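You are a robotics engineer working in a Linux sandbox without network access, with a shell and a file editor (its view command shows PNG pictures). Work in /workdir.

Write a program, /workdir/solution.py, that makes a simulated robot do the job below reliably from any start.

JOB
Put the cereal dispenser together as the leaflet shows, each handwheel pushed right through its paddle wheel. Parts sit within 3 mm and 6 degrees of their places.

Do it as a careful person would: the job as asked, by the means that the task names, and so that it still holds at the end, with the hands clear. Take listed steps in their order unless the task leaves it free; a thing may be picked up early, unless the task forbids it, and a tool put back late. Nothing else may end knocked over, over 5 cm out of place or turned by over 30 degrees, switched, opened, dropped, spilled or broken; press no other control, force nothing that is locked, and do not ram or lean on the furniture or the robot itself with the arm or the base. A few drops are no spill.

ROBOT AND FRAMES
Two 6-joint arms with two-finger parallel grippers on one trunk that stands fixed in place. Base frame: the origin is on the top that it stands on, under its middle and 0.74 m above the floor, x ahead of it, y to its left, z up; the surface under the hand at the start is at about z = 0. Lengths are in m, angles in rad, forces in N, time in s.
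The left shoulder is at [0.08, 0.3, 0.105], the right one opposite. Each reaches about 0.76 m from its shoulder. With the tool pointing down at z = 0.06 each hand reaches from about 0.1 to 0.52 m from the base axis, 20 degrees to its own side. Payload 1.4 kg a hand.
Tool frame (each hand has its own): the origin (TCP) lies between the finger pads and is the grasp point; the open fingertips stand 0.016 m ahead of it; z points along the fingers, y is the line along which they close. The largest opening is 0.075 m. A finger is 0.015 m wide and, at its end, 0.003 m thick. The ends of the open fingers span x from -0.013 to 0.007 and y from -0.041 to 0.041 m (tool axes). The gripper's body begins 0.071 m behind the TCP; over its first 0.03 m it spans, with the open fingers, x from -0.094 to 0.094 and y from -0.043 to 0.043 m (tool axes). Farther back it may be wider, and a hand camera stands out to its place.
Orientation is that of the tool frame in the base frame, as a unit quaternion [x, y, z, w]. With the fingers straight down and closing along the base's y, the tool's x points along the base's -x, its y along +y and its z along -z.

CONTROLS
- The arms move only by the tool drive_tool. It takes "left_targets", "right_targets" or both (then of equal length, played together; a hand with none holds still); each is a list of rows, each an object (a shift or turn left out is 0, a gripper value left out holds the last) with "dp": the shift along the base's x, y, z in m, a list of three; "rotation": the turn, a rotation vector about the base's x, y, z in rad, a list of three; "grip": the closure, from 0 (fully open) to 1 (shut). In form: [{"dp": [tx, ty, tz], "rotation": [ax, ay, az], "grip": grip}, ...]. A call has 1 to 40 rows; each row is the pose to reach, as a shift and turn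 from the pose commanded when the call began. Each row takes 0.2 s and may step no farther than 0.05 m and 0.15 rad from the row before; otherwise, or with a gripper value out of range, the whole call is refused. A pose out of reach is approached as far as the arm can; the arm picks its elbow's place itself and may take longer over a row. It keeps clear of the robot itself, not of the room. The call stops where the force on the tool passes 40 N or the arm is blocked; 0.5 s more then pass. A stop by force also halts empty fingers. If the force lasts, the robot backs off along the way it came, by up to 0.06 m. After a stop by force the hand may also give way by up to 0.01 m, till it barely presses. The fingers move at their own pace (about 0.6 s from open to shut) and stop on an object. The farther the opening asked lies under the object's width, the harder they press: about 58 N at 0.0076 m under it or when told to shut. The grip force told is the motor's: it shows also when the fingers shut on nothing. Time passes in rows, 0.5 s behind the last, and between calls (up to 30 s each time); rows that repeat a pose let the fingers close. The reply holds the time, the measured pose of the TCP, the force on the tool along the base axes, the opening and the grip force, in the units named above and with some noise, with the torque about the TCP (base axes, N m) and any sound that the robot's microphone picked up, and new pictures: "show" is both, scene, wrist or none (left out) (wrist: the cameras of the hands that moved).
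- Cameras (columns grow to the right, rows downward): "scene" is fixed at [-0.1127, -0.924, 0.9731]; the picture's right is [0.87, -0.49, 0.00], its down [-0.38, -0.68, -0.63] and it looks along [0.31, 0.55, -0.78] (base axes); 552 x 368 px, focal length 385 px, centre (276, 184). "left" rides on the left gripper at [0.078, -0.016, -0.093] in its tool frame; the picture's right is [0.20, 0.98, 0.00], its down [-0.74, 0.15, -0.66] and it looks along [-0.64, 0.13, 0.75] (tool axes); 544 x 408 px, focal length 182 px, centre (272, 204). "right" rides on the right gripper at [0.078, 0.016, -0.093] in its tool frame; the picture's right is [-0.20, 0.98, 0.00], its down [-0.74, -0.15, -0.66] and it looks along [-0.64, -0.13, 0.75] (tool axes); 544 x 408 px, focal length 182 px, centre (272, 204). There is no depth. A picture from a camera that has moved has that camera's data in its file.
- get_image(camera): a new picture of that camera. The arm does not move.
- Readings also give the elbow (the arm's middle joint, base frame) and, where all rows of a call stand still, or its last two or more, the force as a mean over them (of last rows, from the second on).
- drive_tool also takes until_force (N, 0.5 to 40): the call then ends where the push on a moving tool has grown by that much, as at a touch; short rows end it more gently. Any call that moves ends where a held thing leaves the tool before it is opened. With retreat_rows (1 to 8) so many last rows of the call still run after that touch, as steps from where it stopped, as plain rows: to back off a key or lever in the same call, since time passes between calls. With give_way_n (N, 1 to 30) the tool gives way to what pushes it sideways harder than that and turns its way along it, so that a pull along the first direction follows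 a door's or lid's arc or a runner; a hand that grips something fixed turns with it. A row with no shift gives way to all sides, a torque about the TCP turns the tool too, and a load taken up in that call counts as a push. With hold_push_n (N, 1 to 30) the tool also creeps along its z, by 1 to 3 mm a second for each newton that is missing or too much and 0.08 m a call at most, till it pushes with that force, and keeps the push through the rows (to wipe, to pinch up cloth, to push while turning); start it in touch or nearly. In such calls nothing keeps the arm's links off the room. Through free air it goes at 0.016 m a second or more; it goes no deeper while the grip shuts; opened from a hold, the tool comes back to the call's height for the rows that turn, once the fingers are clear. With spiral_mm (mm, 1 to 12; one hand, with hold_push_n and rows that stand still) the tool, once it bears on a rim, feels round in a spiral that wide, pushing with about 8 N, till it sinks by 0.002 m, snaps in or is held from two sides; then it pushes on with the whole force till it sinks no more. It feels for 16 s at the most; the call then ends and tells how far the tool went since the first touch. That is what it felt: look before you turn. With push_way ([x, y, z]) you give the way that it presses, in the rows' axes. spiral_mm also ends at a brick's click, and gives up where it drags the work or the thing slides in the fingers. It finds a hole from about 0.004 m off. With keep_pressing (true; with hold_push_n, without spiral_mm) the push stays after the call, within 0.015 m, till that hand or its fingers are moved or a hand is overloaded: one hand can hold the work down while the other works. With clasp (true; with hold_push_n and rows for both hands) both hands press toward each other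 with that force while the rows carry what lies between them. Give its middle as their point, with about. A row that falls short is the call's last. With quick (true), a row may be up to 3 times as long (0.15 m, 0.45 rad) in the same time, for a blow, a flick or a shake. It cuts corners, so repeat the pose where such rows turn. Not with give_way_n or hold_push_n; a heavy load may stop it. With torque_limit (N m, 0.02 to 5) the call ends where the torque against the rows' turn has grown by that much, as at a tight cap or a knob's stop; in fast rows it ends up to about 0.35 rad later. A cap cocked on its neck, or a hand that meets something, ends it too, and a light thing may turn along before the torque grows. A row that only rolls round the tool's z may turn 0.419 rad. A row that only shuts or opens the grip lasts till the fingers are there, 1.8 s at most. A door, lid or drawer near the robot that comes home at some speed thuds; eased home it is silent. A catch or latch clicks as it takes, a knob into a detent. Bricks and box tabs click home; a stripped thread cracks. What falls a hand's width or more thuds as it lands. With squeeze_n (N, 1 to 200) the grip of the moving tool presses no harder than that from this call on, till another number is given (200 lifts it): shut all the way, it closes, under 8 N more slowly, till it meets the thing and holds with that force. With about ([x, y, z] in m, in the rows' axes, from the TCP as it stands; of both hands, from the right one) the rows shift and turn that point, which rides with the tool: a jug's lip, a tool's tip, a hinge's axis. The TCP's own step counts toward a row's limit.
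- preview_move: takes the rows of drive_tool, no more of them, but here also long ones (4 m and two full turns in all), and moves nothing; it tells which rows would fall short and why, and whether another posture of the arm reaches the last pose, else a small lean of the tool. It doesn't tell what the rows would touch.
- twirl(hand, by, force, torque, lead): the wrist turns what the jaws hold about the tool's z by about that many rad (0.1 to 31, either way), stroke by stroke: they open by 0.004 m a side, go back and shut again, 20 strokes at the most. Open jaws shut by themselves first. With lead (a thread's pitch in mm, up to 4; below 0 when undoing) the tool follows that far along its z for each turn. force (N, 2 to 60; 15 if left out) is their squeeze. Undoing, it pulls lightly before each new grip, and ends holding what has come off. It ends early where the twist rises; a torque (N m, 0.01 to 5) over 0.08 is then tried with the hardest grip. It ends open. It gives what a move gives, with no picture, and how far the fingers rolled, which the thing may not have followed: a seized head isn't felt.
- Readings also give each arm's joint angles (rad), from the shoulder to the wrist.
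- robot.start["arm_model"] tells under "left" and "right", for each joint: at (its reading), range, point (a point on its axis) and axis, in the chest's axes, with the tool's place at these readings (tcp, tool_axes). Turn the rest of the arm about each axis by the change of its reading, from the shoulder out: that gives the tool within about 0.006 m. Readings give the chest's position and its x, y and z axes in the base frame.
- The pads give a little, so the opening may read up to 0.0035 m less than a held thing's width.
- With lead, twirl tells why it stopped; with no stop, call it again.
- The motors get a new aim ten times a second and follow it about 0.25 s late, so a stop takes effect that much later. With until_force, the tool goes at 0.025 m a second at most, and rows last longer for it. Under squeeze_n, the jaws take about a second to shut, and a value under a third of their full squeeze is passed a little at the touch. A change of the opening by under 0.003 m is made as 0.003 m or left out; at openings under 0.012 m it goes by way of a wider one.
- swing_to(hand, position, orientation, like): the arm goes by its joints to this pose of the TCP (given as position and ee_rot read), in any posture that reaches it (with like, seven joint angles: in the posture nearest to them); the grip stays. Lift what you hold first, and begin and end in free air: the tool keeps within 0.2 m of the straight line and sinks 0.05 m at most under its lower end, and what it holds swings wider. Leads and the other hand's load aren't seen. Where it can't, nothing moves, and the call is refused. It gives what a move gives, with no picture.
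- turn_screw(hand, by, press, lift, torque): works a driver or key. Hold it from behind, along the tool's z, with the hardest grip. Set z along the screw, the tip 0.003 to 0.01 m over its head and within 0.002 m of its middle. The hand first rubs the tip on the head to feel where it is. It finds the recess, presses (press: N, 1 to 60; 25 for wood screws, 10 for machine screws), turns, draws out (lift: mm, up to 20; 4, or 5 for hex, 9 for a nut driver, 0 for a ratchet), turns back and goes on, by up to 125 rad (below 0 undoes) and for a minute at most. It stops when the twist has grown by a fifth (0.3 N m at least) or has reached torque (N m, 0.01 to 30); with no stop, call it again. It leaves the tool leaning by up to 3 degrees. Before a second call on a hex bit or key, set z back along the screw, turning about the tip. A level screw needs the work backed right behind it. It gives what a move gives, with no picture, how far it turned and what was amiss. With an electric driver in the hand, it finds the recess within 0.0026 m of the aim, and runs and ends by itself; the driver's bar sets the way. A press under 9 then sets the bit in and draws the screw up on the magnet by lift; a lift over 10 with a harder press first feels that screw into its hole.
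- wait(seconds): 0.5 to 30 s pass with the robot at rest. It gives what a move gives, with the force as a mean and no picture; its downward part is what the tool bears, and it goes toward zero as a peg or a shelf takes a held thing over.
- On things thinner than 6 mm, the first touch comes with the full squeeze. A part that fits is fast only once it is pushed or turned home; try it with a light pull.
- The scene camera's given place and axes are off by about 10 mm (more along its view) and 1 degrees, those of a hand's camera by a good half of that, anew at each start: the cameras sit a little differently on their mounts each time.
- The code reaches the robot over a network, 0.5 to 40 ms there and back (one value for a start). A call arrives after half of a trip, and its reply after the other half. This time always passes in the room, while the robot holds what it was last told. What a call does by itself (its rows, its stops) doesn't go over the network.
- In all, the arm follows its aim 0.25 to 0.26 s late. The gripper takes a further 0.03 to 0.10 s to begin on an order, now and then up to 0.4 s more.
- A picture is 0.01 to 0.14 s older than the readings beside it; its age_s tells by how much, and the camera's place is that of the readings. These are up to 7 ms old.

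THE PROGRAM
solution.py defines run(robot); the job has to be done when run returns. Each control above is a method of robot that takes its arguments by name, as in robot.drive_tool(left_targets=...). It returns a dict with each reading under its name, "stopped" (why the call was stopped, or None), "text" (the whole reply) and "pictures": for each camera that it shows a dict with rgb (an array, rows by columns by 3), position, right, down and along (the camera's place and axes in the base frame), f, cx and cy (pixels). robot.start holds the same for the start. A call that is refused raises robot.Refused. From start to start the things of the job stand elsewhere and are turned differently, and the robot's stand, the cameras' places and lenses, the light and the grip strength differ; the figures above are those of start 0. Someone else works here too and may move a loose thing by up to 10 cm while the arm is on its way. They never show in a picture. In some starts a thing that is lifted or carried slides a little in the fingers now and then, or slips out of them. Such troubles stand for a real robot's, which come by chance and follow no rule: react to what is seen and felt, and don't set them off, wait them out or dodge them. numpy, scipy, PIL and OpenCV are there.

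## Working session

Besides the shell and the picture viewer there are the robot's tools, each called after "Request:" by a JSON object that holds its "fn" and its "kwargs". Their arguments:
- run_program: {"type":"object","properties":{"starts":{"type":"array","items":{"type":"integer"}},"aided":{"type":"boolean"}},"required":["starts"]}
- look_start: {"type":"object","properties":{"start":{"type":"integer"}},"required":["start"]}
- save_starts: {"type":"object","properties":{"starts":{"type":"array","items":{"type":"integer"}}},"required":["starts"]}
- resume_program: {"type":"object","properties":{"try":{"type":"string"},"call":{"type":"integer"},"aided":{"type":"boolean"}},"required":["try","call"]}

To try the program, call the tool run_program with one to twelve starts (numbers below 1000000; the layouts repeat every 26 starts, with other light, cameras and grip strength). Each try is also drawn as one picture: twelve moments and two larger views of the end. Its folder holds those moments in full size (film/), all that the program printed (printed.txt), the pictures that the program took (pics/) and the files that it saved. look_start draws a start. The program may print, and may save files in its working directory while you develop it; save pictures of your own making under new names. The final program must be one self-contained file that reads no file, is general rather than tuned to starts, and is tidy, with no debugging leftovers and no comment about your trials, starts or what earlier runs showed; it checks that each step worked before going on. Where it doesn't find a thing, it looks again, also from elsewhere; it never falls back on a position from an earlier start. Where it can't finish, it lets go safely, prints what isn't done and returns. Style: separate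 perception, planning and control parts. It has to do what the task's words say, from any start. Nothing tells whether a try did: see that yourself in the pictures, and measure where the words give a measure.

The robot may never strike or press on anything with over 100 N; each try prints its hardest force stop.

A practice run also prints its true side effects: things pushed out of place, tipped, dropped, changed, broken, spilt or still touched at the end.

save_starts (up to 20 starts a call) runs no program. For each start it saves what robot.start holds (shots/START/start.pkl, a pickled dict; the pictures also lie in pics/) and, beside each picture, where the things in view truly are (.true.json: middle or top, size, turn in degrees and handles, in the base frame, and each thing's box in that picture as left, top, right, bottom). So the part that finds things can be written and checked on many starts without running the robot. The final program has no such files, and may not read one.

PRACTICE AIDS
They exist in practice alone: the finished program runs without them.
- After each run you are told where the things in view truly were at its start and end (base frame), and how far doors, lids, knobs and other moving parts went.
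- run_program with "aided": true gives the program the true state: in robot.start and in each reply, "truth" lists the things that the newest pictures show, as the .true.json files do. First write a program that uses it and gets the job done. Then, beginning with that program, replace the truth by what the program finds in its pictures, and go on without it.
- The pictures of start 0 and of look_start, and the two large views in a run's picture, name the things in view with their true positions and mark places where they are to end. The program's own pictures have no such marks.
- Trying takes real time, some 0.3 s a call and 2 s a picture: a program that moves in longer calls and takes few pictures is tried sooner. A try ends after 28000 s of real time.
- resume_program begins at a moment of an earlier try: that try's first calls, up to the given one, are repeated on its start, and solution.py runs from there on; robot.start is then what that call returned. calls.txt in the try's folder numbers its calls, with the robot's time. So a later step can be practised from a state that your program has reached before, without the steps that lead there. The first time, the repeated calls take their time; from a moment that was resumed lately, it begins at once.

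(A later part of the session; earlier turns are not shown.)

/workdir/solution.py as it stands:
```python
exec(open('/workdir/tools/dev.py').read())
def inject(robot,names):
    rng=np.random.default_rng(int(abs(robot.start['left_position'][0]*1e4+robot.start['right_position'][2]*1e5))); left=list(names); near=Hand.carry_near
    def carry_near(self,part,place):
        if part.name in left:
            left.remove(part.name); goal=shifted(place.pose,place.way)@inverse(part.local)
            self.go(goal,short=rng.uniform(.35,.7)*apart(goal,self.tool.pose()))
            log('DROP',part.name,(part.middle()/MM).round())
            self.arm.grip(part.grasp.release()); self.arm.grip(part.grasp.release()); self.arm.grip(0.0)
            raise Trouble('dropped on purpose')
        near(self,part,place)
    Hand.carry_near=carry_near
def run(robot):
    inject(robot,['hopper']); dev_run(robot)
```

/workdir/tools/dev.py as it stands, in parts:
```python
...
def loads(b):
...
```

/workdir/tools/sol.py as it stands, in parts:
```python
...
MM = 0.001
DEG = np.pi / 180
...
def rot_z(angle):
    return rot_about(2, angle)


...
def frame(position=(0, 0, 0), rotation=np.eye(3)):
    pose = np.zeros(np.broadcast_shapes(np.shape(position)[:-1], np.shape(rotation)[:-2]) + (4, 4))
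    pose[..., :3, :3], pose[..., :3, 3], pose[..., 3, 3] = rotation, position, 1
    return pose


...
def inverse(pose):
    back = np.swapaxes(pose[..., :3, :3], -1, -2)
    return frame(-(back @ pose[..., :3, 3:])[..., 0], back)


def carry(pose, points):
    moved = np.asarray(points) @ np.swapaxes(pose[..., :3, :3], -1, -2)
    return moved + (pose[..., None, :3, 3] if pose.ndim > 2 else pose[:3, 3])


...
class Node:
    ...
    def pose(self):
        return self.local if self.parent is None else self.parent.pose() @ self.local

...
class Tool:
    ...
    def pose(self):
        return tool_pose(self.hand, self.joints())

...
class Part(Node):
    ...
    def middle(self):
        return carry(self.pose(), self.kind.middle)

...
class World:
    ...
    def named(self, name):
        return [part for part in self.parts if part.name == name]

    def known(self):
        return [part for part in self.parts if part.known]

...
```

```bash
cd /workdir; awk '/DROP/{f=1} f' runs/073_start362/log.txt | grep -E "DROP|FOUND|LOST|MOVE|TROUBLE|STOPP|FINISH" | cut -c1-165 | awk 'NR<=45' ; echo ...; grep -c MOVE runs/073_start362/log.txt; tail -14 runs/073_start362/log.txt | cut -c1-150; echo; awk '$1>=370' runs/073_start369/log.txt | grep -E "DROP|FOUND|LOST|MOVE|TROUBLE|STOPP|FINISH|DONE" | cut -c1-165 | head -30
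```

```text
257   515 DROP hopper [ 329. -506.  125.]
260   517 TROUBLE dropped on purpose T [218.2  19.3  86. ] yaw 1 tilt 0 z [0.021, 0.151] bel [ 91. -31.  40.] st [0.303, -0.201]
269   531 FOUND hopper right [ 239. -669.   47.] T [ 410.5 -102.5   60. ] yaw 153 tilt 102 z [0.0, 0.12] bel [ 51. -16. -12.] st [0.303, -0.201]
283   568 MOVE paddle wheel right 1.5 seat [-34. -23. 140.  44.  79. -32.] [ 10. -12. 101.  69.  91.   3.] plan 10s
310   617 MOVE orange handwheel left 1.5 seat [ 51. -24. 144.  46. 105.  50.] [64. 17. 82. 46. 99. 73.] plan 0s
411   864 TROUBLE the orange handwheel does not go in T [-61.3 -67.  159. ] yaw 0 tilt 90 z [0.135, 0.183] bel [  2. -11.  -0.] st [0.304, -0.201]
414   864 MOVE orange handwheel left 3.1 seat [ 73.  14.  85.  47. 105.  81.] [ 59.   3. 135. -35.  86.  84.] plan 0s
500  1092 TROUBLE the orange handwheel does not go in T [-57.9 -15.  158. ] yaw 1 tilt 89 z [0.137, 0.18] bel [ -0. -65.  -3.] st [0.304, -0.201]
503  1092 MOVE orange handwheel left 3.8 seat [ 71.  -1. 139. -35.  98.  86.] [ 62.   7. 103.  21.  94.  75.] plan 0s
558  1213 TROUBLE the orange handwheel does not go in T [-60.2 -66.1 157. ] yaw 0 tilt 92 z [0.132, 0.183] bel [  2. -13.  -1.] st [0.304, -0.201]
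561  1213 MOVE orange handwheel left 1.4 [ 0.12 -0.12] [ 73.   4. 106.  23. 103.  82.] [ 89.  36.  78.  66. 111.  89.] plan 2s
571  1230 MOVE orange handwheel left 0.4 seat [ 92.  35.  79.  64.  89. -89.] [ 63.   2. 136. -33.  70. -96.] plan 0s
666  1561 TROUBLE the orange handwheel does not go in T [-60.8 -32.8 149. ] yaw 19 tilt 50 z [0.103, 0.195] bel [ -4. -23. -10.] st [0.304, -0.201]
669  1561 MOVE orange handwheel left 3.7 [ 0.14 -0.04] [  53.   14.  121.  -11.   17. -111.] [ 67.   6. 134.  -8.  65.  -5.] plan 5s
682  1604 MOVE orange handwheel left 1.0 seat [ 79.  36.  78.  64.  89. -10.] [  67.   17.   81.   51.   81. -104.] plan 1s
765  1802 TROUBLE the orange handwheel does not go in T [-59.7 -70.1 154. ] yaw -1 tilt 89 z [0.133, 0.176] bel [  2. -10.   2.] st [0.304, -0.201]
768  1802 MOVE orange handwheel left 2.0 seat [ 77.  14.  86.  48.  86. -96.] [ 63.   3. 135. -34.  70. -95.] plan 0s
842  1966 TROUBLE the orange handwheel does not go in T [-60.5 -69.  158. ] yaw 1 tilt 89 z [0.134, 0.182] bel [  2. -13.   0.] st [0.304, -0.201]
845  1966 MOVE orange handwheel left 2.8 seat [ 76.   0. 139. -36.  83. -92.] [  66.    6.  105.   23.   77. -102.] plan 0s
916  2127 TROUBLE the orange handwheel does not go in T [-58.6 -69.3 161. ] yaw 0 tilt 90 z [0.137, 0.185] bel [  0. -11.  -4.] st [0.304, -0.201]
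919  2127 MOVE orange handwheel left 3.9 seat [ 77.   4. 107.  23.  85. -95.] [  67.   17.   82.   50.   81. -104.] plan 0s
977  2254 TROUBLE the orange handwheel does not go in T [-58.6 -69.3 157. ] yaw -1 tilt 89 z [0.135, 0.178] bel [  0. -11.  -1.] st [0.304, -0.201]
980  2254 MOVE orange handwheel left 4.0 seat [ 77.  14.  86.  49.  86. -95.] [ 63.   3. 135. -34.  70. -95.] plan 0s
1050  2410 TROUBLE the orange handwheel does not go in T [-60.4 -68.1 160. ] yaw 0 tilt 89 z [0.136, 0.183] bel [  2. -12.   0.] st [0.304, -0.201]
1053  2410 MOVE orange handwheel left 2.2 [0.14 0.  ] [ 76.  -1. 139. -36.  83. -92.] [ 78.  27.  92.  59.  91. -12.] plan 4s
1066  2444 MOVE orange handwheel right 1.2 seat [ 68. -12. 139.  23.  80. -17.] [ 45. -19. 111.  63. 107.  35.] plan 1s
1127  2574 TROUBLE the orange handwheel does not go in T [-59.1 -65.2 156. ] yaw 0 tilt 90 z [0.131, 0.18] bel [ -3. -12.   2.] st [0.304, -0.201]
1130  2574 MOVE orange handwheel right 1.2 seat [ 61. -28. 116.  72. 114.  51.] [ 22. -34. 127.  46.  74.  30.] plan 0s
1186  2700 TROUBLE the orange handwheel does not go in T [-61.2 -66.  156. ] yaw -2 tilt 90 z [0.134, 0.178] bel [  0. -12.   4.] st [0.304, -0.201]
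1189  2700 MOVE orange handwheel right 2.3 seat [ 33. -50. 132.  55.  81.  39.] [ 45. -20. 112.  62. 108.  35.] plan 0s
1239  2810 TROUBLE the orange handwheel does not go in T [-54.9 -63.6 157. ] yaw 0 tilt 91 z [0.132, 0.182] bel [ -4. -14.   1.] st [0.304, -0.201]
1242  2810 MOVE orange handwheel right 3.0 seat [ 61. -29. 117.  72. 115.  51.] [ 10. -39. 136.  37.  56.  32.] plan 0s
1301  2938 TROUBLE the orange handwheel does not go in T [-59.1 -65.2 155. ] yaw 46 tilt 91 z [0.137, 0.173] bel [ -2. -14.   5.] st [0.304, -0.201]
1304  2938 MOVE orange handwheel right 3.4 seat [ 14. -58. 141.  49.  59.  35.] [ 36. -30. 121.  52.  95.  33.] plan 0s
1358  3059 TROUBLE the orange handwheel does not go in T [-59.1 -65.2 154. ] yaw 3 tilt 92 z [0.13, 0.179] bel [ -1. -12.   4.] st [0.304, -0.201]
1361  3059 MOVE orange handwheel right 4.0 seat [ 50. -42. 125.  61. 101.  44.] [ 54. -12. 107.  69. 122.  39.] plan 0s
1399  3129 TROUBLE the orange handwheel does not go in T [-59.1 -65.2 158. ] yaw 3 tilt 93 z [0.133, 0.183] bel [ -0. -13.  -0.] st [0.304, -0.201]
1402  3129 MOVE orange handwheel right 3.6 [0.18 0.16] [ 70. -17. 110.  82. 125.  58.] [ 77.  20. 107.  19.  95.   8.] plan 5s
1414  3153 MOVE orange handwheel left 2.1 seat [ 80.  19. 117.  68. 105. -30.] [ 79.   9. 131. -37. 115. -91.] plan 1s
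1489  3320 TROUBLE the orange handwheel does not go in T [-59.6 -69.2 157. ] yaw 2 tilt 90 z [0.134, 0.181] bel [-0. -9.  1.] st [0.304, -0.201]
1492  3320 MOVE orange handwheel left 1.6 seat [ 91.  10. 129. -34. 130. -87.] [ 81.  20.  89.  39. 121. -93.] plan 0s
1561  3466 TROUBLE the orange handwheel does not go in T [-56.6 -69.5 157. ] yaw -1 tilt 91 z [0.136, 0.179] bel [ -1. -11.   2.] st [0.304, -0.201]
1564  3466 MOVE orange handwheel left 2.6 seat [ 90.  21.  85.  47. 123. -83.] [ 80.   8. 120.  -9. 118. -92.] plan 0s
1623  3591 TROUBLE the orange handwheel does not go in T [-58.4 -67.3 160. ] yaw 1 tilt 91 z [0.135, 0.185] bel [  0. -12.  -0.] st [0.304, -0.201]
1626  3591 MOVE orange handwheel left 3.6 seat [ 91.   9. 118.  -7. 129. -85.] [ 81.  19.  90.  37. 121. -92.] plan 0s
...
65
3273  7612  look scene  !pawh 0.34/11
3273  7612    misfit@0 1.5 -0.0 [ 1.3 -0.5 -0.1  0.   0.1  0.1]
3273  7612 END tr [ 0.9 -1.1 -0. ] yaw 0.0 tilt 0 bel 0.28
3273  7612 END br [0.1 1.  0. ] yaw 0.0 tilt 0 bel 0.42
3273  7612 END ch [  -6.5  170.9 -110. ] yaw 31.0 tilt 90 bel 9.00
3273  7612 END ch [0.4 0.7 0. ] yaw 0.0 tilt 0 bel 0.13
3273  7612 END pawh [120.5   1.7  -0. ] yaw 0.0 tilt 90 bel 9.00
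3273  7612 END pawh [ 0.5  1.7 -0. ] yaw 0.0 tilt 90 bel 0.33
3273  7612 END orha [-234.7 -105.6 -140. ] yaw -29.0 tilt 90 bel 9.00
3273  7612 END grha [ 274.4 -137.6 -140. ] yaw -12.0 tilt 90 bel 9.00
3273  7612 END ho [-148.9   41.1 -166. ] yaw -8.0 tilt 0 bel 9.00
3273  7612 END ho [-268.9   41.1 -166. ] yaw -8.0 tilt 0 bel 9.00
3273  7612 END orli [-295.1  103.7 -289. ] yaw -12.0 tilt 0 bel 9.00
3273  7612 END grli [ 294.5   62.3 -289. ] yaw -10.0 tilt 0 bel 9.00

375   822 TROUBLE the chute is not in its place T [-251.7  -31.6   17. ] yaw 62 tilt 90 z [-0.002, 0.036] bel [-2. -1.  0.] st [0.295, -0.324]
378   824 FOUND paddle wheel right [ 388. -261.   19.] T [-54.2  92.3  19. ] yaw 11 tilt 90 z [0.0, 0.038] bel [-2. -0.  0.] st [0.295, -0.324]
378   824 FOUND chute right [ 396. -302.   33.] T [ -2.5 103.1  29. ] yaw 191 tilt 90 z [0.0, 0.058] bel [-12.  -8.   4.] st [0.295, -0.324]
378   824 MOVE chute right 3.6 [ 0.14 -0.48] [  1.  24.  89.  65.  90. -17.] [-71.  -6. 124.  60.  90.  19.] plan 2s
380   829 TROUBLE the chute has moved T [ -2.5 103.1  29. ] yaw 191 tilt 90 z [0.0, 0.058] bel [-1. -1.  0.] st [0.295, -0.324]
381   829 MOVE hopper right 2.9 [0.14 0.  ] [27. 12. 90. 57. 94. 13.] [ 65.   2. 102.  56.  81. -23.] plan 3s
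390   849 DROP hopper [233. -24. 113.]
393   852 TROUBLE dropped on purpose T [-228.3  101.6   84. ] yaw 7 tilt 1 z [0.018, 0.15] bel [ -83. -137.   34.] st [0.295, -0.324]
398   854 FOUND hopper right [126.  14.  47.] T [-357.1 -134.5   48. ] yaw 82 tilt 90 z [0.0, 0.095] bel [-2. -2. -1.] st [0.295, -0.324]
401   867 MOVE chute right 12.2 [ 0.18 -0.52] [ 14.  31.  89.  77. 129.  99.] [-96.  21. 118.  68.  47.  49.] plan 3s
406   885 TROUBLE the chute is not where it was T [ -2.5 103.1  29. ] yaw 191 tilt 90 z [0.0, 0.058] bel [-1. -1.  1.] st [0.295, -0.324]
409   891 MOVE chute right 13.1 [ 0.18 -0.52] [ 14.  31.  89.  77. 129.  99.] [-96.  21. 118.  68.  47.  49.] plan 2s
430   941   DONE chute  T [ 177.7 -144.7   33. ] yaw -74 tilt 0 z [0.0, 0.066] bel [-1. -0.  0.] st [0.295, -0.324]
432   950 MOVE chute right 0.3 seat [-61. -13. 130.  42.  92.   6.] [  8. -17. 108.  67.  91.   1.] plan 1s
458   997   DONE chute [ 0.  -0.6  0.5 -0.1  0.1 -0.4] T [-59.4   0.2 139. ] yaw 0 tilt 0 z [0.106, 0.172] bel [-1. -2.  1.] st [0.295, -0.324]
462  1008 FOUND paddle wheel left [ 387. -262.   19.] T [-50.9  93.9  19. ] yaw 14 tilt 90 z [0.0, 0.038] bel [-3. -3.  0.] st [0.295, -0.324]
481  1060 FOUND paddle wheel right [ 389. -263.   19.] T [-50.9  93.9  19. ] yaw 14 tilt 90 z [0.0, 0.038] bel [-2. -1.  0.] st [0.295, -0.324]
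495  1096 FOUND paddle wheel right [ 389. -263.   19.] T [-50.9  93.9  19. ] yaw 14 tilt 90 z [0.0, 0.038] bel [-1. -1.  0.] st [0.295, -0.324]
495  1096 STOPPING the hands find no way to put the paddle wheel in
```

```bash
cd /workdir; grep -E "DONE|MOVE" runs/073_start362/log.txt | awk '$1<=310' | cut -c1-175; awk '$1>=283 && $1<=372' runs/073_start362/log.txt | cut -c1-135 | grep -v "glide err"
```

```text
 17    30 MOVE stand right 3.2 [ 0.33 -0.2 ] [-10. -27. 134.  42.  82. -14.] [ -8. -20. 130.  39.  86.  -7.] plan 9s
 44    76   DONE stand  T [ 0.  0. 65.] yaw 0 tilt 0 z [0.0, 0.13] bel [ 0. -0.  2.] st [0.303, -0.201]
 44    76 MOVE tray right 0.2 seat [-63.  29.  90.  59.  90. -45.] [ 34.  -2. 125.  56.  89. -62.] plan 6s
 90   197   DONE tray [ 0.8  0.3 -0.9 -0.2  0.2 -0.2] T [ 1.  -0.1 26. ] yaw 180 tilt 0 z [0.016, 0.036] bel [-0.  0. -1.] st [0.303, -0.201]
 90   197 MOVE chute right 2.4 [ 0.1  -0.54] [ 62.   7. 112.  60.  90.  58.] [-82.   4. 114.  60.  90.   8.] plan 3s
108   236   DONE chute  T [ 316.6 -240.4   33. ] yaw -96 tilt 0 z [0.0, 0.066] bel [ 1.  1. -0.] st [0.303, -0.201]
108   236 MOVE bridge left 7.4 [ 0.14 -0.06] [  3.   1. 127.  41.  89.  -2.] [77. 24. 98. 47. 89. -3.] plan 1s
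116   250 MOVE bridge left 7.5 [ 0.14 -0.06] [ -9.  -1. 129.  41.  87. -13.] [77. 24. 98. 47. 89. -3.] plan 2s
135   286   DONE bridge  T [-156.5 -149.5    6. ] yaw 4 tilt 0 z [0.0, 0.012] bel [ 1. -1. -0.] st [0.303, -0.201]
135   286 MOVE bridge right 2.5 seat [ 77.  18. 110.  60.  93. -22.] [  6.  -4. 109.  73.  79.  90.] plan 1s
163   344   DONE bridge [-0.2 -0.1 -0.2 -0.  -0.  -0.1] T [ -1.    0.1 116. ] yaw 180 tilt 0 z [0.11, 0.122] bel [ 1. -0. -0.] st [0.303, -0.201]
163   344 MOVE chute right 0.3 seat [-79. -15. 131.  43.  93.  10.] [35. -4. 98. 68. 99. 28.] plan 0s
190   390   DONE chute [ 0.1 -0.2  0.1  0.   0.1  0.1] T [-60.4  -0.7 139. ] yaw 0 tilt 0 z [0.106, 0.172] bel [-0.  0.  0.] st [0.303, -0.201]
190   390 MOVE chute right 4.6 seat [-67. -30. 138.  56.  76. -42.] [  3. -12. 103.  68.  89.  -3.] plan 0s
218   438   DONE chute [-0.4  0.1  0.2 -0.  -0.1  0.2] T [ 58.3  -0.1 139. ] yaw 0 tilt 0 z [0.106, 0.172] bel [1. 0. 0.] st [0.303, -0.201]
218   438 MOVE paddle wheel right 1.6 seat [ 75.  25.  92.  46. 116.  57.] [ 39. -12. 103.  61. 106.  29.] plan 0s
247   493   DONE paddle wheel [0.2 0.2 0.1 0.1 4.3 0. ] T [-60.2   1.3 157. ] yaw 0 tilt 90 z [0.137, 0.177] bel [ 1. -1.  0.] st [0.303, -0.201]
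247   493 MOVE hopper right 2.6 [ 0.26 -0.68] [-31.   6.  98.  59.  77. -36.] [-67.  21.  79.  60.  97.  21.] plan 1s
283   568 MOVE paddle wheel right 1.5 seat [-34. -23. 140.  44.  79. -32.] [ 10. -12. 101.  69.  91.   3.] plan 10s
310   617   DONE paddle wheel [ 0.1 -0.2  0.1 -0.1  1.3  0.1] T [ 59.3  -0.2 157. ] yaw 0 tilt 90 z [0.138, 0.176] bel [0. 0. 0.] st [0.303, -0.201]
310   617 MOVE orange handwheel left 1.5 seat [ 51. -24. 144.  46. 105.  50.] [64. 17. 82. 46. 99. 73.] plan 0s
283   568  look scene 
283   568 MOVE paddle wheel right 1.5 seat [-34. -23. 140.  44.  79. -32.] [ 10. -12. 101.  69.  91.   3.] plan 10s
285   574  look right  pawh 0.56/185
287   578  look right  pawh 0.55/241
290   585   grip 0 -> 22.0
292   587  look right  pawh 0.57/211
294   590  look scene 
295   590  look right  !st 0.00/0 pawh 0.58/210
297   593  look right  st 0.45/50 pawh 0.58/211
299   599    misfit@25 1.1 -0.6 [-0.9  0.5 -0.6 -0.2  0.1  0.2]
300   602    misfit@25 0.8 -0.6 [ 0.5  0.4 -0.6  0.  -0.2 -0.2]
301   602  look right  pawh 0.55/207
301   602    misfit@25 1.0 -0.1 [-0.9  0.3 -0.2 -0.3  0.   0.1]
302   605    misfit@15 3.0 7.1 [-0.5  2.3  6.7  1.7  0.2  0. ]
303   608   circle 11 F [-2.2, 1.1, -3.5]
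303   608    misfit@15 0.6 0.9 [ 0.4  0.4  0.8  0.4  0.1 -0. ]
304   608  look right  pawh 0.53/172
304   608    misfit@15 0.8 1.0 [0.2 0.5 0.9 0.6 0.1 0.2]
305   612    misfit@0 0.8 0.7 [-0.3 -0.7  0.6  0.1 -0.   0.3]
306   612  look right  pawh 0.50/84
306   612    misfit@0 0.6 0.7 [ 0.1 -0.7  0.7  0.2  0.   0. ]
306   612    misfit@0 0.6 0.7 [ 0.1 -0.7  0.7  0.2  0.   0. ]
308   614   grip 36 -> 35.7
310   617  look right  pawh 0.56/141
310   617   verify pawh True 0.08
310   617   DONE paddle wheel [ 0.1 -0.2  0.1 -0.1  1.3  0.1] T [ 59.3  -0.2 157. ] yaw 0 tilt 90 z [0.138, 0.176] bel [0. 0. 0.] st [0
310   617 CHECKPOINT 
310   617 MOVE orange handwheel left 1.5 seat [ 51. -24. 144.  46. 105.  50.] [64. 17. 82. 46. 99. 73.] plan 0s
313   627  look left  orha 0.71/64
315   630  look left  orha 0.68/75
318   638   grip 0 -> 33.4
320   641  look left  !ho 0.08/95 orha 0.50/54
322   645  look scene 
323   645  look left  st 0.47/310 orha 0.61/53
325   648  look left  st 0.48/423 orha 0.47/54
327   655    misfit@64 1.4 0.0 [-1.4 -0.  -0.4  0.1  0.  -0. ]
328   657    misfit@64 1.3 -0.8 [-0.3  0.8 -1.3 -0.   0.2 -0. ]
329   660    misfit@64 1.3 0.3 [-1.1 -0.3 -0.6 -0.2  0.2 -0.1]
330   662    misfit@65 0.5 -1.5 [-0.2  1.5 -0.5  0.1  0.1 -0. ]
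331   662  look left  orha 0.45/54
331   662    misfit@65 1.9 0.4 [-0.2 -0.4 -2.   0.1  0.3 -0.3]
332   665    misfit@65 2.0 0.9 [ 1.7 -0.9  0.9 -0.1 -0.2 -0.1]
333   668    misfit@65 0.8 0.7 [ 0.4 -0.7  0.7 -0.1 -0.2 -0.1]
334   668  look left  orha 0.43/54
334   668    misfit@65 0.1 0.1 [-0.1 -0.1 -0.1 -0.  -0.  -0.1]
335   671    misfit@54 1.2 0.1 [ 0.4 -0.1  1.2  0.   0.2  0.4]
336   671  look left  orha 0.43/50
336   671    misfit@54 1.1 1.2 [ 0.6 -1.2  0.9  0.   0.2  0.2]
337   679    misfit@0 0.8 4.5 [-0.3 -4.5  1.3 -0.7  0.  -0.4]
338   682   circle 11 F [-3.5, 3.8, -1.5]
338   682    misfit@0 1.2 4.1 [ 0.3 -4.   1.6 -0.9 -0.3 -0.8]
339   686   circle 16 F [-0.9, 0.4, 0.4]
339   686    misfit@0 2.0 2.6 [ 0.9 -2.6  2.2 -1.3 -0.2 -0.8]
340   692   circle 23 F [-3.3, 0.5, 0.3]
341   692  look left  orha 0.49/44
341   692    misfit@0 2.7 3.2 [ 0.2 -3.1  3.8 -1.8 -0.4 -1.4]
341   692    misfit@0 2.7 3.2 [ 0.2 -3.1  3.8 -1.8 -0.4 -1.4]
342   695    misfit@0 2.1 4.4 [ 0.2 -4.3  2.9 -1.2 -0.3 -0.8]
343   698   circle 11 F [-2.1, 2.4, -1.8]
343   698    misfit@0 3.3 3.4 [ 0.3 -3.4  3.9 -1.  -0.3 -0.7]
344   702   circle 16 F [-1.0, 0.7, 2.2]
344   702    misfit@0 3.6 2.9 [ 0.4 -2.9  4.5 -1.4 -0.2 -1. ]
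345   708   circle 23 F [-4.0, 3.3, -2.5]
346   708  look left  orha 0.48/44
346   708    misfit@0 2.8 3.2 [ 0.1 -3.2  3.9 -1.7 -0.6 -1.3]
346   708    misfit@0 2.8 3.2 [ 0.1 -3.2  3.9 -1.7 -0.6 -1.3]
348   715    misfit@64 2.5 -1.8 [ 1.1  1.8  2.2 -0.1 -0.5 -0.1]
349   718    misfit@64 1.3 0.7 [-0.1 -0.7  1.2  0.1 -0.2  0.3]
350   720    misfit@64 1.3 -0.3 [-0.   0.3  1.3  0.   0.   0.3]
351   723    misfit@65 0.7 -0.5 [ 0.4  0.5  0.6  0.1 -0.2  0.2]
352   723  look left  orha 0.45/52
352   723    misfit@65 1.9 -1.8 [-0.5  1.8 -1.8  0.1  0.2  0.3]
353   726    misfit@65 1.2 -1.2 [-0.2  1.3 -1.2  0.1  0.1  0.3]
354   726  look left  orha 0.45/52
354   726    misfit@65 1.7 -1.6 [-0.3  1.7 -1.7  0.1  0.2  0.3]
355   729    misfit@54 0.9 1.1 [-0.8 -1.1 -0.4  0.  -0.   0. ]
356   729  look left  orha 0.44/48
356   729    misfit@54 0.8 2.4 [-0.6 -2.4 -0.7  0.   0.1 -0.2]
357   737    misfit@0 1.0 4.6 [ 0.1 -4.6  1.3 -0.6 -0.1 -0.6]
358   740   circle 11 F [-2.4, 1.6, -1.3]
358   740    misfit@0 1.1 5.1 [ 0.2 -5.1  0.4 -1.1 -0.1 -1.2]
359   744   circle 16 F [-3.7, 2.2, -0.7]
359   744    misfit@0 1.8 3.7 [ 0.1 -3.7  2.3 -1.3 -0.3 -1.4]
360   750   circle 23 F [-2.8, 3.1, -0.2]
361   750  look left  orha 0.54/42
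361   750    misfit@0 1.9 4.2 [-0.4 -4.2  2.7 -1.4 -0.6 -1.9]
361   750    misfit@0 1.9 4.2 [-0.4 -4.2  2.7 -1.4 -0.6 -1.9]
363   757    misfit@64 2.0 0.9 [ 1.5 -0.9  0.4 -0.2 -0.4 -0.6]
364   759    misfit@64 0.6 0.2 [ 0.2 -0.2  0.5  0.  -0.  -0. ]
365   759  look left  orha 0.46/52
365   759    misfit@64 1.9 -1.6 [-0.8  1.6 -1.7 -0.   0.3  0.3]
366   762    misfit@64 1.4 -0.5 [-0.9  0.6 -0.8 -0.   0.4  0.3]
367   764    misfit@65 1.9 -0.4 [-0.3  0.4 -2.   0.1  0.3  0.1]
368   767    misfit@65 2.7 0.1 [-0.9 -0.1 -2.6  0.   0.4  0.1]
369   770    misfit@65 1.8 -0.7 [-0.5  0.7 -1.7  0.   0.3  0.1]
370   772    misfit@65 1.7 0.3 [-0.3 -0.4 -1.8  0.   0.3 -0. ]
371   772  look left  orha 0.48/52
371   772    misfit@65 2.6 0.2 [-0.9 -0.2 -2.6  0.2  0.5 -0.1]
372   775    misfit@66 0.9 -0.3 [-0.5  0.3 -0.9  0.1  0.2 -0.1]
```

```bash
cd /workdir; export OMP_NUM_THREADS=1 OPENBLAS_NUM_THREADS=1; cat tools/hwp.py | head -30; cat > tools/hwt.py <<'E'
"""hwt.py run a b: true vs believed handwheel/chute/paddle in the stand frame for looks a..b"""
exec(open('/workdir/tools/dev.py').read())
run,a,b=sys.argv[1],int(sys.argv[2]),int(sys.argv[3]); side=-1 if len(sys.argv)<5 else 1
fs=sorted(glob.glob(f'/workdir/runs/{run}/look_*_[lr]*.pkl'),key=lambda f:int(f.split('_')[-2])); st=None
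for f in fs:
    n=int(f.split('_')[-2])
    if n>b: break
    if n<a-15: continue
    W,cam,pic,watched,T=loads(open(f,'rb').read())
    st=next((t for t in T or [] if 'stand' in t['name']),st)
    if n<a or not st: continue
    S=inverse(frame((*st['centre'][:2],0),rot_z(st['yaw']*DEG))); out='%4d'%n; B=inverse(W.named('stand')[0].pose())
    for key in('chute','paddle','handwheel'):
        c=[(carry(S,np.array(t['centre']))/MM,t) for t in T if key in t['name']]; c=[(x,t) for x,t in c if x[2]>100 and x[0]*side>0]
        for x,t in c: out+=' | %s %s y%d t%d z%s'%(key[:2],x.round(1),(t['yaw']-st['yaw']+90)%180-90,t['tilt'],(np.array(t['foot_top_z'])*1000).round().astype(int))
    for p in W.known():
        m=carry(B,p.middle())/MM
        if m[2]>100 and m[0]*side>0 and ('handwheel' in p.name or p.name=='chute'): out+=' || %s %s'%(p.name[:2],m.round(1))
    print(out)
E
python3 tools/hwt.py 073_start362 325 411
```

```text
import sys,glob,pickle,collections
sys.path.insert(0,'/workdir/tools')
exec(open('/workdir/tools/dev.py').read())
np.set_printoptions(precision=2,suppress=True)
rows=[]
for d in sum([sorted(glob.glob('/workdir/runs/%s_start*'%a)) for a in sys.argv[1:]],[]):
    inp=False
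    for l in open(d+'/log.txt'):
        w=l.split()
        if len(w)<3: continue
        if w[2]=='PUSH': inp=True; col=w[3]; k=0; last=None
        elif w[2]=='PUSHED': inp=False
        elif inp and w[2]=='look':
            T=loads(open(d+'/look_%s_%s.pkl'%(w[0],w[3]),'rb').read())[4]
            h=[t for t in T if t['name']==col+' handwheel']; st=[t for t in T if 'stand' in t['name']]; ch=[t for t in T if 'chute' in t['name']]
            last=None
            if h and st and ch:
                c=min(ch,key=lambda t:norm(np.array(t['centre'])-h[0]['centre'])); R=rot_z(st[0]['yaw']*DEG).T
                last=(-(R@(np.array(h[0]['centre'])-c['centre']))[1]/MM-10.3,(R@(np.array(c['centre'])-st[0]['centre']))[1]/MM)
        elif inp and w[2].startswith('misfit') and last:
            rows.append((k,float(w[4]),*last)); k+=1; last=None
r=np.array(rows)
for k in range(3):
    a=r[r[:,0]==k]; print(k,len(a),'bel,true out,chute y: mean',a[:,1:].mean(0),'sd',a[:,1:].std(0),'corr',np.corrcoef(a[:,1],a[:,2])[0,1].round(2))
a=r[r[:,0]==0]; print(a[np.argsort(-a[:,2])][:10,1:].T); print(a[np.argsort(-a[:,1])][:14,1:].T)
 325 | ch [-60.3   0.3 139. ] y0 t0 z[106 172] | pa [-59.2   1.2 157. ] y0 t90 z[137 178] | ha [-71.5 -97.1 190. ] y0 t90 z[166 214] || or [-71.1 -96.7 193.8] || ch [-59.6   0.5 139.2]
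 331 | ch [-60.3   0.3 139. ] y0 t0 z[106 172] | pa [-59.2   1.2 157. ] y0 t90 z[137 178] | ha [-60.  -73.1 155. ] y0 t90 z[131 178] || or [-59.8 -72.7 156.7] || ch [-59.6   0.5 139.2]
 334 | ch [-60.3   0.3 139. ] y0 t0 z[106 172] | pa [-59.2   1.2 157. ] y0 t90 z[137 178] | ha [-60.  -73.1 157. ] y0 t90 z[133 180] || or [-59.2 -75.5 157.9] || ch [-59.6   0.5 139.2]
 336 | ch [-59.3   0.2 139. ] y0 t0 z[106 172] | pa [-59.2   1.2 157. ] y0 t90 z[133 181] | ha [-58.9 -63.2 158. ] y0 t90 z[134 181] || or [-59.3 -63.7 158.4] || ch [-59.5   0.6 139.2]
 341 | ch [-59.    3.2 141. ] y0 t4 z[106 176] | pa [-58.8   5.2 160. ] y-1 t87 z[135 185] | ha [-59.5 -10.8 160. ] y0 t88 z[135 185] || or [-58.9 -10.7 160.5] || ch [-59.5   0.6 139.2]
 346 | ch [-59.    3.2 141. ] y0 t4 z[106 177] | pa [-58.8   5.2 160. ] y-1 t87 z[134 185] | ha [-58.4 -10.  160. ] y0 t88 z[135 185] || or [-59.3 -11.9 161.6] || ch [-59.5   0.6 139.2]
 352 | ch [-59.2   1.2 139. ] y1 t0 z[106 172] | pa [-59.2   1.2 157. ] y0 t90 z[133 181] | ha [-59.7 -70.1 155. ] y0 t90 z[132 179] || or [-59.2 -73.7 157.8] || ch [-59.5   0.6 139.2]
 354 | ch [-59.2   1.2 139. ] y1 t0 z[106 172] | pa [-59.2   1.2 157. ] y0 t90 z[133 181] | ha [-59.7 -70.1 155. ] y0 t90 z[132 179] || or [-59.8 -73.2 156.1] || ch [-59.5   0.6 139.2]
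 356 | ch [-59.1   2.2 139. ] y0 t0 z[106 172] | pa [-59.2   1.2 157. ] y0 t90 z[133 181] | ha [-60.  -64.1 156. ] y0 t90 z[133 180] || or [-60.3 -64.7 156.9] || ch [-59.5   0.6 139.2]
 361 | ch [-59.1   2.2 141. ] y0 t4 z[106 176] | pa [-58.9   4.2 159. ] y-2 t87 z[134 184] | ha [-59.6 -11.8 160. ] y-1 t88 z[135 184] || or [-59.9 -11.8 159.6] || ch [-59.4   0.6 139.2]
 365 | ch [-59.3   0.2 139. ] y0 t0 z[106 172] | pa [-59.4  -0.8 157. ] y1 t90 z[133 181] | ha [-59.7 -70.1 155. ] y0 t90 z[132 179] || or [-59.3 -73.9 157.8] || ch [-59.4   0.6 139.2]
 371 | ch [-59.3   0.2 139. ] y0 t0 z[106 172] | pa [-59.4  -0.8 157. ] y1 t90 z[133 181] | ha [-60.1 -74.1 154. ] y0 t90 z[131 178] || or [-59.8 -75.4 155.5] || ch [-59.4   0.6 139.2]
 373 | ch [-59.3   0.2 139. ] y0 t0 z[106 172] | pa [-59.4  -0.8 157. ] y1 t90 z[133 181] | ha [-59.1 -74.2 156. ] y0 t90 z[132 179] || or [-60.  -75.1 156.4] || ch [-59.4   0.6 139.2]
 375 | ch [-60.2   1.3 139. ] y0 t0 z[106 172] | pa [-59.3   0.2 157. ] y0 t90 z[133 181] | ha [-60.2 -66.1 157. ] y0 t90 z[134 181] || or [-60.6 -65.7 157.7] || ch [-59.4   0.6 139.2]
 383 | ch [-60.2   1.3 139. ] y0 t0 z[106 172] | pa [-59.3   0.2 157. ] y0 t90 z[133 181] | ha [-59.9 -72.1 157. ] y0 t90 z[133 181] || or [-59.6 -74.5 158. ] || ch [-59.4   0.6 139.2]
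 385 | ch [-59.2   1.2 139. ] y0 t0 z[106 172] | pa [-59.3   0.2 157. ] y0 t90 z[133 181] | ha [-59.1 -65.2 158. ] y0 t90 z[134 181] || or [-58.8 -64.9 157.6] || ch [-59.4   0.6 139.2]
 390 | ch [-59.1   2.2 141. ] y0 t4 z[106 176] | pa [-58.9   4.2 160. ] y-1 t88 z[135 184] | ha [-58.6 -11.9 160. ] y0 t88 z[135 185] || or [-58.8 -11.9 160.4] || ch [-59.4   0.6 139.2]
 395 | ch [-59.3   0.2 139. ] y1 t0 z[106 172] | pa [-59.4  -0.8 157. ] y1 t90 z[133 181] | ha [-59.7 -70.1 156. ] y0 t90 z[132 179] || or [-59.4 -73.3 158.5] || ch [-59.3   0.7 139.2]
 400 | ch [-59.3   0.2 139. ] y1 t0 z[106 172] | pa [-59.4  -0.8 157. ] y1 t90 z[133 181] | ha [-60.1 -74.1 155. ] y0 t90 z[132 179] || or [-59.6 -75.9 156.1] || ch [-59.3   0.7 139.2]
 403 | ch [-59.3   0.2 139. ] y0 t0 z[106 172] | pa [-59.2   1.2 157. ] y0 t90 z[133 181] | ha [-59.3 -67.2 158. ] y0 t90 z[134 181] || or [-60.4 -65.8 158.1] || ch [-59.3   0.7 139.2]
 407 | ch [-59.3   0.2 139. ] y0 t0 z[106 172] | pa [-59.2   1.2 157. ] y0 t90 z[133 181] | ha [-60.8 -71.  156. ] y0 t90 z[133 180] || or [-59.7 -74.3 157.3] || ch [-59.3   0.7 139.2]
 409 | ch [-60.2   1.3 140. ] y0 t2 z[106 174] | pa [-59.1   2.2 158. ] y-1 t88 z[133 182] | ha [-61.3 -67.  159. ] y0 t90 z[135 183] || or [-61.1 -66.2 159.3] || ch [-59.3   0.7 139.2]
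```

```bash
cd /workdir; export OMP_NUM_THREADS=1 OPENBLAS_NUM_THREADS=1; cat > tools/hwa.py <<'E'
"""hwa.py runs: outcome of each handwheel attempt: depth left after the first stage / home stage"""
import sys,glob,re
tot={}
for d in sum([sorted(glob.glob('/workdir/runs/%s*'%a)) for a in sys.argv[1:]],[]):
    out='';hw=False;last=None;home0=None
    def flush():
        global out,last,home0
        if last:
            k='N%d'%round(last[1]) if last[0]>0 else ('F%.0f'%last[1]); out+=' '+k+('(%.0f)'%home0 if home0 is not None else '')
        last=None;home0=None
    for l in open(d+'/log.txt'):
        w=l.split()
        if len(w)<3: continue
        if w[2]=='MOVE':
            flush(); hw='handwheel' in l and ' seat ' in l
            if hw: out+=' |'+w[3][0]+w[5][0].upper()
        elif hw and w[2].startswith('misfit@'):
            g=int(w[2][7:])
            if g>58: flush()
            else:
                last=(g,float(w[4]))
                if g==0 and home0 is None: home0=float(w[4])
        elif hw and w[2]=='grip' and last: flush(); out+='+'; hw=False
        elif hw and w[2]=='TROUBLE': flush(); out+=' !'; hw=False
    print(d.split('/')[-1],out[:700])
E
python3 tools/hwa.py 069 070 071 073
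```

```text
069_start321  |oR F-1(-1)+ |gR F3(6) F4(6) F4(6) F4(6) F5(6) F5(6) ! |gR F4(3)+
069_start323  |oL F-1(-1)+ |gR F1(0)+
069_start325  |oL F1(-0)+ |gR F-1(-1)+
069_start326  |oL F1(2) F58(58) F59(59) F58(58) F58(58) F0(0)+ |gR F-0(-0)+
069_start327  |oL F-1(-1)+ |gR F-2(-2)+
069_start328  |oL F0(-1)+ |gR F-1(-1)+
069_start329  |oL F-1(-2)+ |gR F-1(-1)+
069_start330  |oL F-2(-1)+ |gR F59(59) F58(58) F-1(-1)+
069_start331  |oL F1(0)+ |gR F-1(-1)+
069_start332  |oL F57(57) F58(58) F58(58) F58(58) F58(58) F58(58) ! |oL F-0(-1)+ |gR F0(-0)+
069_start333  |oL F-0(-1)+ |gR F-2(-2)+
069_start335  |oL F-0(-2)+ |gR F59(59) F-1(-1)+
070_start336  |oL F2(2) F59(59) F57(57) F58(58) F58(58) F58(58) ! |oL F1(1) F60(60) F58(58) F58(58) F60(60) F4(2)+ |gR F-0(-0)+
070_start337  |oL F-0(-1) F0(-1)+ |gR F-0(-1)+
070_start338  |oL F-1(-1)+ |gR F-0(-1)+
070_start339  |oL F2(0) F1(2) F4(2)+ |gR F6(6) F7(7) F8(8) F7(8) F7(8) F8(8) ! |gL F1(1)+
070_start340  |oL F0(-1)+ |gR F-0(-1)+
070_start341  |oL F-1(-2)+ |gR F-1(-1)+
070_start343  |oL F-1(-2) F1(-0)+ |gR F59(59) F59(59) F58(58) F58(58) F0(-0)+
070_start344  |oL F3(6) F2(5) F3(5) F2(5) F54(54) F58(58) ! |oL F6(6) F54(54) F57(57) F56(56) F57(57) F57(57) ! |oL F5(6) F5(5) F5(6) F5(6) F1(6) F1(6) ! |oL F1(-0)+ |gR F0(-0)+
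070_start345  |oL F-1(-1)+ |gR F2(3)+
070_start346  |oL F1(0)+ |gR F-0(-1)+
070_start347  |oR F0(0)+ |gR F-0(-0)+
070_start348  |oL F-0(-1)+ |gR F-2(-2)+
071_start349  |oL F2(3)+ |gR F2(2)+
071_start350  |oL F59(59) F60(60) F58(58) F58(58) F58(58) F60(60) ! |oL F2(2)+ |gR F-1(-1)+
071_start351  |oL F60(60) F1(-1)+ |gR F-0(-1)+
071_start352  |oL F1(0)+ |gR F-0(-1)+
071_start353  |oL F-1(-2)+ |gR F0(0)+
071_start354  |oL F-0(-2)+ |gR F60(60) F0(0)+
071_start355  |oL F-0(-2)+ |gR F-0(-1)+
071_start356  |oL F-2(-2)+ |gR F57(57) F0(-0)+
071_start358  |oL F-1(-1)+ |gR F0(-0)+
071_start359  |oL F-0(-0)+ |gR F-0(-1)+
073_start361  |oL F58(58) F-0(-1)+ |gR F-2(-2)+
073_start362  |oL F3(4) F4(5) F58(58) F4(5) F58(58) F58(58) ! |oL F6(4) F4(3) F58(58) F6(4) F57(57) F7(4) ! |oL F5(3) F59(59) F58(58) F58(58) F58(58) F58(58) ! |oL F21(2) F61(61) F62(62) F63(63) F63(63) F15(21) ! |oL F59(59) F60(60) F60(60) F60(60) F60(60) F60(60) ! |oL F59(59) F61(61) F60(60) F59(59) F59(59) F60(60) ! |oL F60(60) F60(60) F60(60) F60(60) F61(61) F60(60) ! |oL F60(60) F60(60) F60(60) F60(60) F60(60) F60(60) ! |oL F59(59) F59(59) F59(59) F58(58) F59(59) F59(59) ! |oR F57(57) F57(57) F56(56) F56(56) F56(56) F57(57) ! |oR F59(59) F61(61) F59(59) F60(60) F60(60) F59(59) ! |oR F57(57) F58(58) F57(57) F58(58) F57(57) F56(56) ! |oR F58(58) F58(58) F58(58) F57(57) F58(58) F58(58) ! |oR F58(58) F5
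073_start363  |oL F-0(-3)+ |gR F58(58) F-0(-1)+
073_start365  |oL F3(2)+ |gR F-1(-1)+
073_start366  |oL F0(-1)+ |gR F-2(-3)+
073_start367  |oL F58(58) F0(-1)+ |gR F-0(-1)+
073_start369  |oL F59(59) F-1(6) !
073_start370  |oL F58(58) F58(58) F58(58) F58(58) F58(58) F58(58) ! |oL F-0(-1)+ |gR F-0(-1)+
```

```bash
cd /workdir; export OMP_NUM_THREADS=1 OPENBLAS_NUM_THREADS=1; sed -i 's/if m\[2\]>100 and m\[0\]\*side>0 and (.handwheel. in p.name or p.name==.chute.)/if 0/' tools/hwt.py; grep -n "MOVE orange hand" runs/073_start369/log.txt runs/073_start370/log.txt runs/071_start350/log.txt runs/069_start332/log.txt | cut -c1-150; awk '$1>=335 && $1<=376' runs/073_start369/log.txt | grep -v "misfit@6" | cut -c1-120; python3 tools/hwt.py 073_start369 335 376
```

```text
runs/073_start369/log.txt:308:295   635 MOVE orange handwheel left 2.2 seat [  66.   16.  108.   72.   86. -113.] [ 68.  25. 105. -26.  65. -95.] plan
runs/073_start369/log.txt:408:356   772 MOVE orange handwheel left 3.6 [ 0.24 -0.08] [ 77.  25. 108. -29.  75. -91.] [ 69.  41.  69.  62.  84. -43.] p
runs/073_start370/log.txt:301:287   593 MOVE orange handwheel left 0.7 seat [  76.   -2.  131.   47.   99. -103.] [  59.   12.  125.  -32.   61. -101.
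runs/073_start370/log.txt:421:359   738 MOVE orange handwheel left 2.1 seat [ 69.   4. 134. -33.  73. -97.] [  61.   10.  112.   -2.   69. -109.] plan
runs/071_start350/log.txt:308:298   633 MOVE orange handwheel left 1.5 seat [ 51. -21. 143.  44. 105.  47.] [63. 18. 80. 46. 97. 70.] plan 1s
runs/071_start350/log.txt:421:367   779 MOVE orange handwheel left 2.5 seat [ 73.  14.  85.  46. 103.  79.] [ 57.   5. 133. -36.  82.  84.] plan 0s
runs/069_start332/log.txt:279:270   576 MOVE orange handwheel left 0.5 seat [  77.   -3.  132.   48.   99. -102.] [ 68.  10. 128. -34.  80. -95.] plan
runs/069_start332/log.txt:398:342   714 MOVE orange handwheel left 1.2 seat [ 79.   7. 130. -32.  92. -92.] [  71.   25.   72.   50.   91. -104.] plan
335   730   glide err [-2.8  2.7 -2.1] [ 0.4  0.4 -0. ] F [-1.5, 1.5, -0.8]
335   730    misfit@54 4.5 2.5 [-2.8 -2.5 -3.2 -0.3  0.4 -0. ]
336   730  look left  !ch 0.00/0 orha 0.48/115
336   730    misfit@54 4.4 2.6 [-2.8 -2.5 -3.2 -0.3  0.4 -0. ]
337   738   glide err [-8.3 -3.4 23. ] [-3.4 -1.8 -1.3] F [-2.6, 1.1, 2.1]
337   738    misfit@0 25.5 6.3 [ 3.6 -6.4 24.3  1.4 -3.6 -1.4]
338   742   circle 11 F [-1.5, 3.5, -1.1]
338   742    misfit@0 1.6 -0.5 [-1.6  0.5  1.1 -0.2 -0.1 -0.5]
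339   742  look left  !br 0.26/498 !ch 0.27/43 !orha 0.26/26 !ch 0.07/114
339   742    misfit@0 1.6 -0.5 [-1.6  0.5  1.2 -0.2 -0.1 -0.5]
339   742    misfit@0 1.6 -0.5 [-1.6  0.5  1.2 -0.2 -0.1 -0.5]
340   744   glide err [-1.4  2.1 -4.2] [ 0.5  0.6 -0.2] F [-0.1, 0.7, -2.0]
340   744    misfit@0 5.4 -1.2 [-2.2  1.3 -4.6 -0.6  0.6 -0.2]
341   744  look left  !br 0.23/461 !ch 0.27/42 !orha 0.27/28 !ch 0.05/185
341   744    misfit@0 5.4 -1.2 [-2.2  1.3 -4.6 -0.6  0.6 -0.2]
341   744    misfit@0 5.4 -1.2 [-2.2  1.3 -4.6 -0.6  0.6 -0.2]
342   749   glide err [-1.3  1.9 -6.7] [ 1.   0.4 -0.4] F [0.1, 0.9, -2.1]
343   752   glide err [-1.3  1.3 -4.8] [ 0.8  0.7 -0.2] F [0.6, 1.1, -1.9]
344   755   glide err [-0.9  1.1 -2.1] [0.3 0.1 0.1] F [-0.2, -0.6, -1.3]
345   757   glide err [-1.3 -0.8  1.7] [-0.3  0.2  0.2] F [-0.3, 0.2, -0.8]
346   760   glide err [-0.6 -0.2  1. ] [-0.1  0.2  0.1] F [0.2, 0.5, -1.2]
347   760  look left  !ch 0.00/0 orha 0.48/131 !ch 0.02/106
348   763   glide err [-0.7 -0.1 -2.4] [ 0.3 -0.1 -0.3] F [0.0, -1.0, -1.9]
349   765   glide err [ 0.5  0.2 -1.7] [ 0.1 -0.  -0.2] F [0.2, -3.7, -1.2]
350   768   glide err [ 0.   1.  -1.6] [ 0.2  0.  -0.2] F [-0.4, -0.2, -0.6]
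351   770   glide err [-0.4  0.2  0.4] [-0.1 -0.1  0. ] F [0.8, 0.0, -1.7]
352   770  look left  !ch 0.00/0 orha 0.48/132 !ch 0.02/103
353   772   glide err [1.6 0.  0.5] [ 0.1 -0.1  0.1] F [0.9, -2.4, -1.4]
353   772 TROUBLE the orange handwheel does not go in T [-57.8 -76.5 156. ] yaw 211 tilt 90 z [0.138, 0.173] bel [-2. -3
354   772  look left  !ch 0.00/0 orha 0.47/137 !ch 0.04/96
355   772  look left  !ch 0.00/0 orha 0.47/137 !ch 0.04/96
356   772  look scene  !ch 0.08/69 !ch 0.04/40
356   772 CHECKPOINT 
356   772 MOVE orange handwheel left 3.6 [ 0.24 -0.08] [ 77.  25. 108. -29.  75. -91.] [ 69.  41.  69.  62.  84. -43.] p
358   778  look scene  !ch 0.08/68 !ch 0.05/68
359   778  look left  !ch 0.00/0 orha 0.53/136 !ch 0.10/52
361   784  look left  !ch 0.00/0 orha 0.68/136 !ch 0.01/15
362   790   glide err [-0.9  1.7  2.5] [ 0.4 -0.2  0.2] F [-0.2, 0.5, -2.0]
364   791   grip 47 -> 47.3
365   794   glide err [ 1.2 -2.8  8.4] [-1.1 -0.5  0. ] F [1.8, -2.7, 1.7]
366   794  look left  !ch 0.00/0 orha 0.77/135 !ch 0.00/0
366   794   DONE orange handwheel  T [-251.7  -31.6   17. ] yaw 62 tilt 90 z [-0.002, 0.036] bel [-5. -2.  2.] st [0.295
366   794 CHECKPOINT 
366   794   verify ch False 0.41
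369   807  look right  !pawh 0.00/100 !ch 0.07/189
371   811  look right  !pawh 0.02/98 !ch 0.02/147
373   816  look right  !pawh 0.01/143 !ch 0.02/198
375   822  look right  !pawh 0.03/45 !ch 0.02/77
375   822 TROUBLE the chute is not in its place T [-251.7  -31.6   17. ] yaw 62 tilt 90 z [-0.002, 0.036] bel [-2. -1.  
376   822  look scene  !ch 0.16/69
376   822 CHECKPOINT 
 336 | ch [-59.3   1.2 139. ] y0 t0 z[106 172] | pa [-58.3   1.1 157. ] y0 t90 z[136 178] | ha [-59.  -70.3 152. ] y-84 t90 z[134 169]
 339 | ha [-57.  -13.1 156. ] y-26 t90 z[138 173]
 341 | ha [-57.  -13.1 150. ] y74 t89 z[132 168]
 347 | ha [-54.8 -76.9 153. ] y14 t90 z[136 171]
 352 | ha [-57.8 -76.5 156. ] y31 t90 z[138 173]
 354 | ha [-58.  -78.5 156. ] y30 t90 z[139 174]
 355 | ha [-58.  -78.5 156. ] y29 t90 z[139 174]
 359 | ha [-174.4  -58.2  145. ] y2 t91 z[124 165]
 361
 366
 369
 371
 373
 375
```

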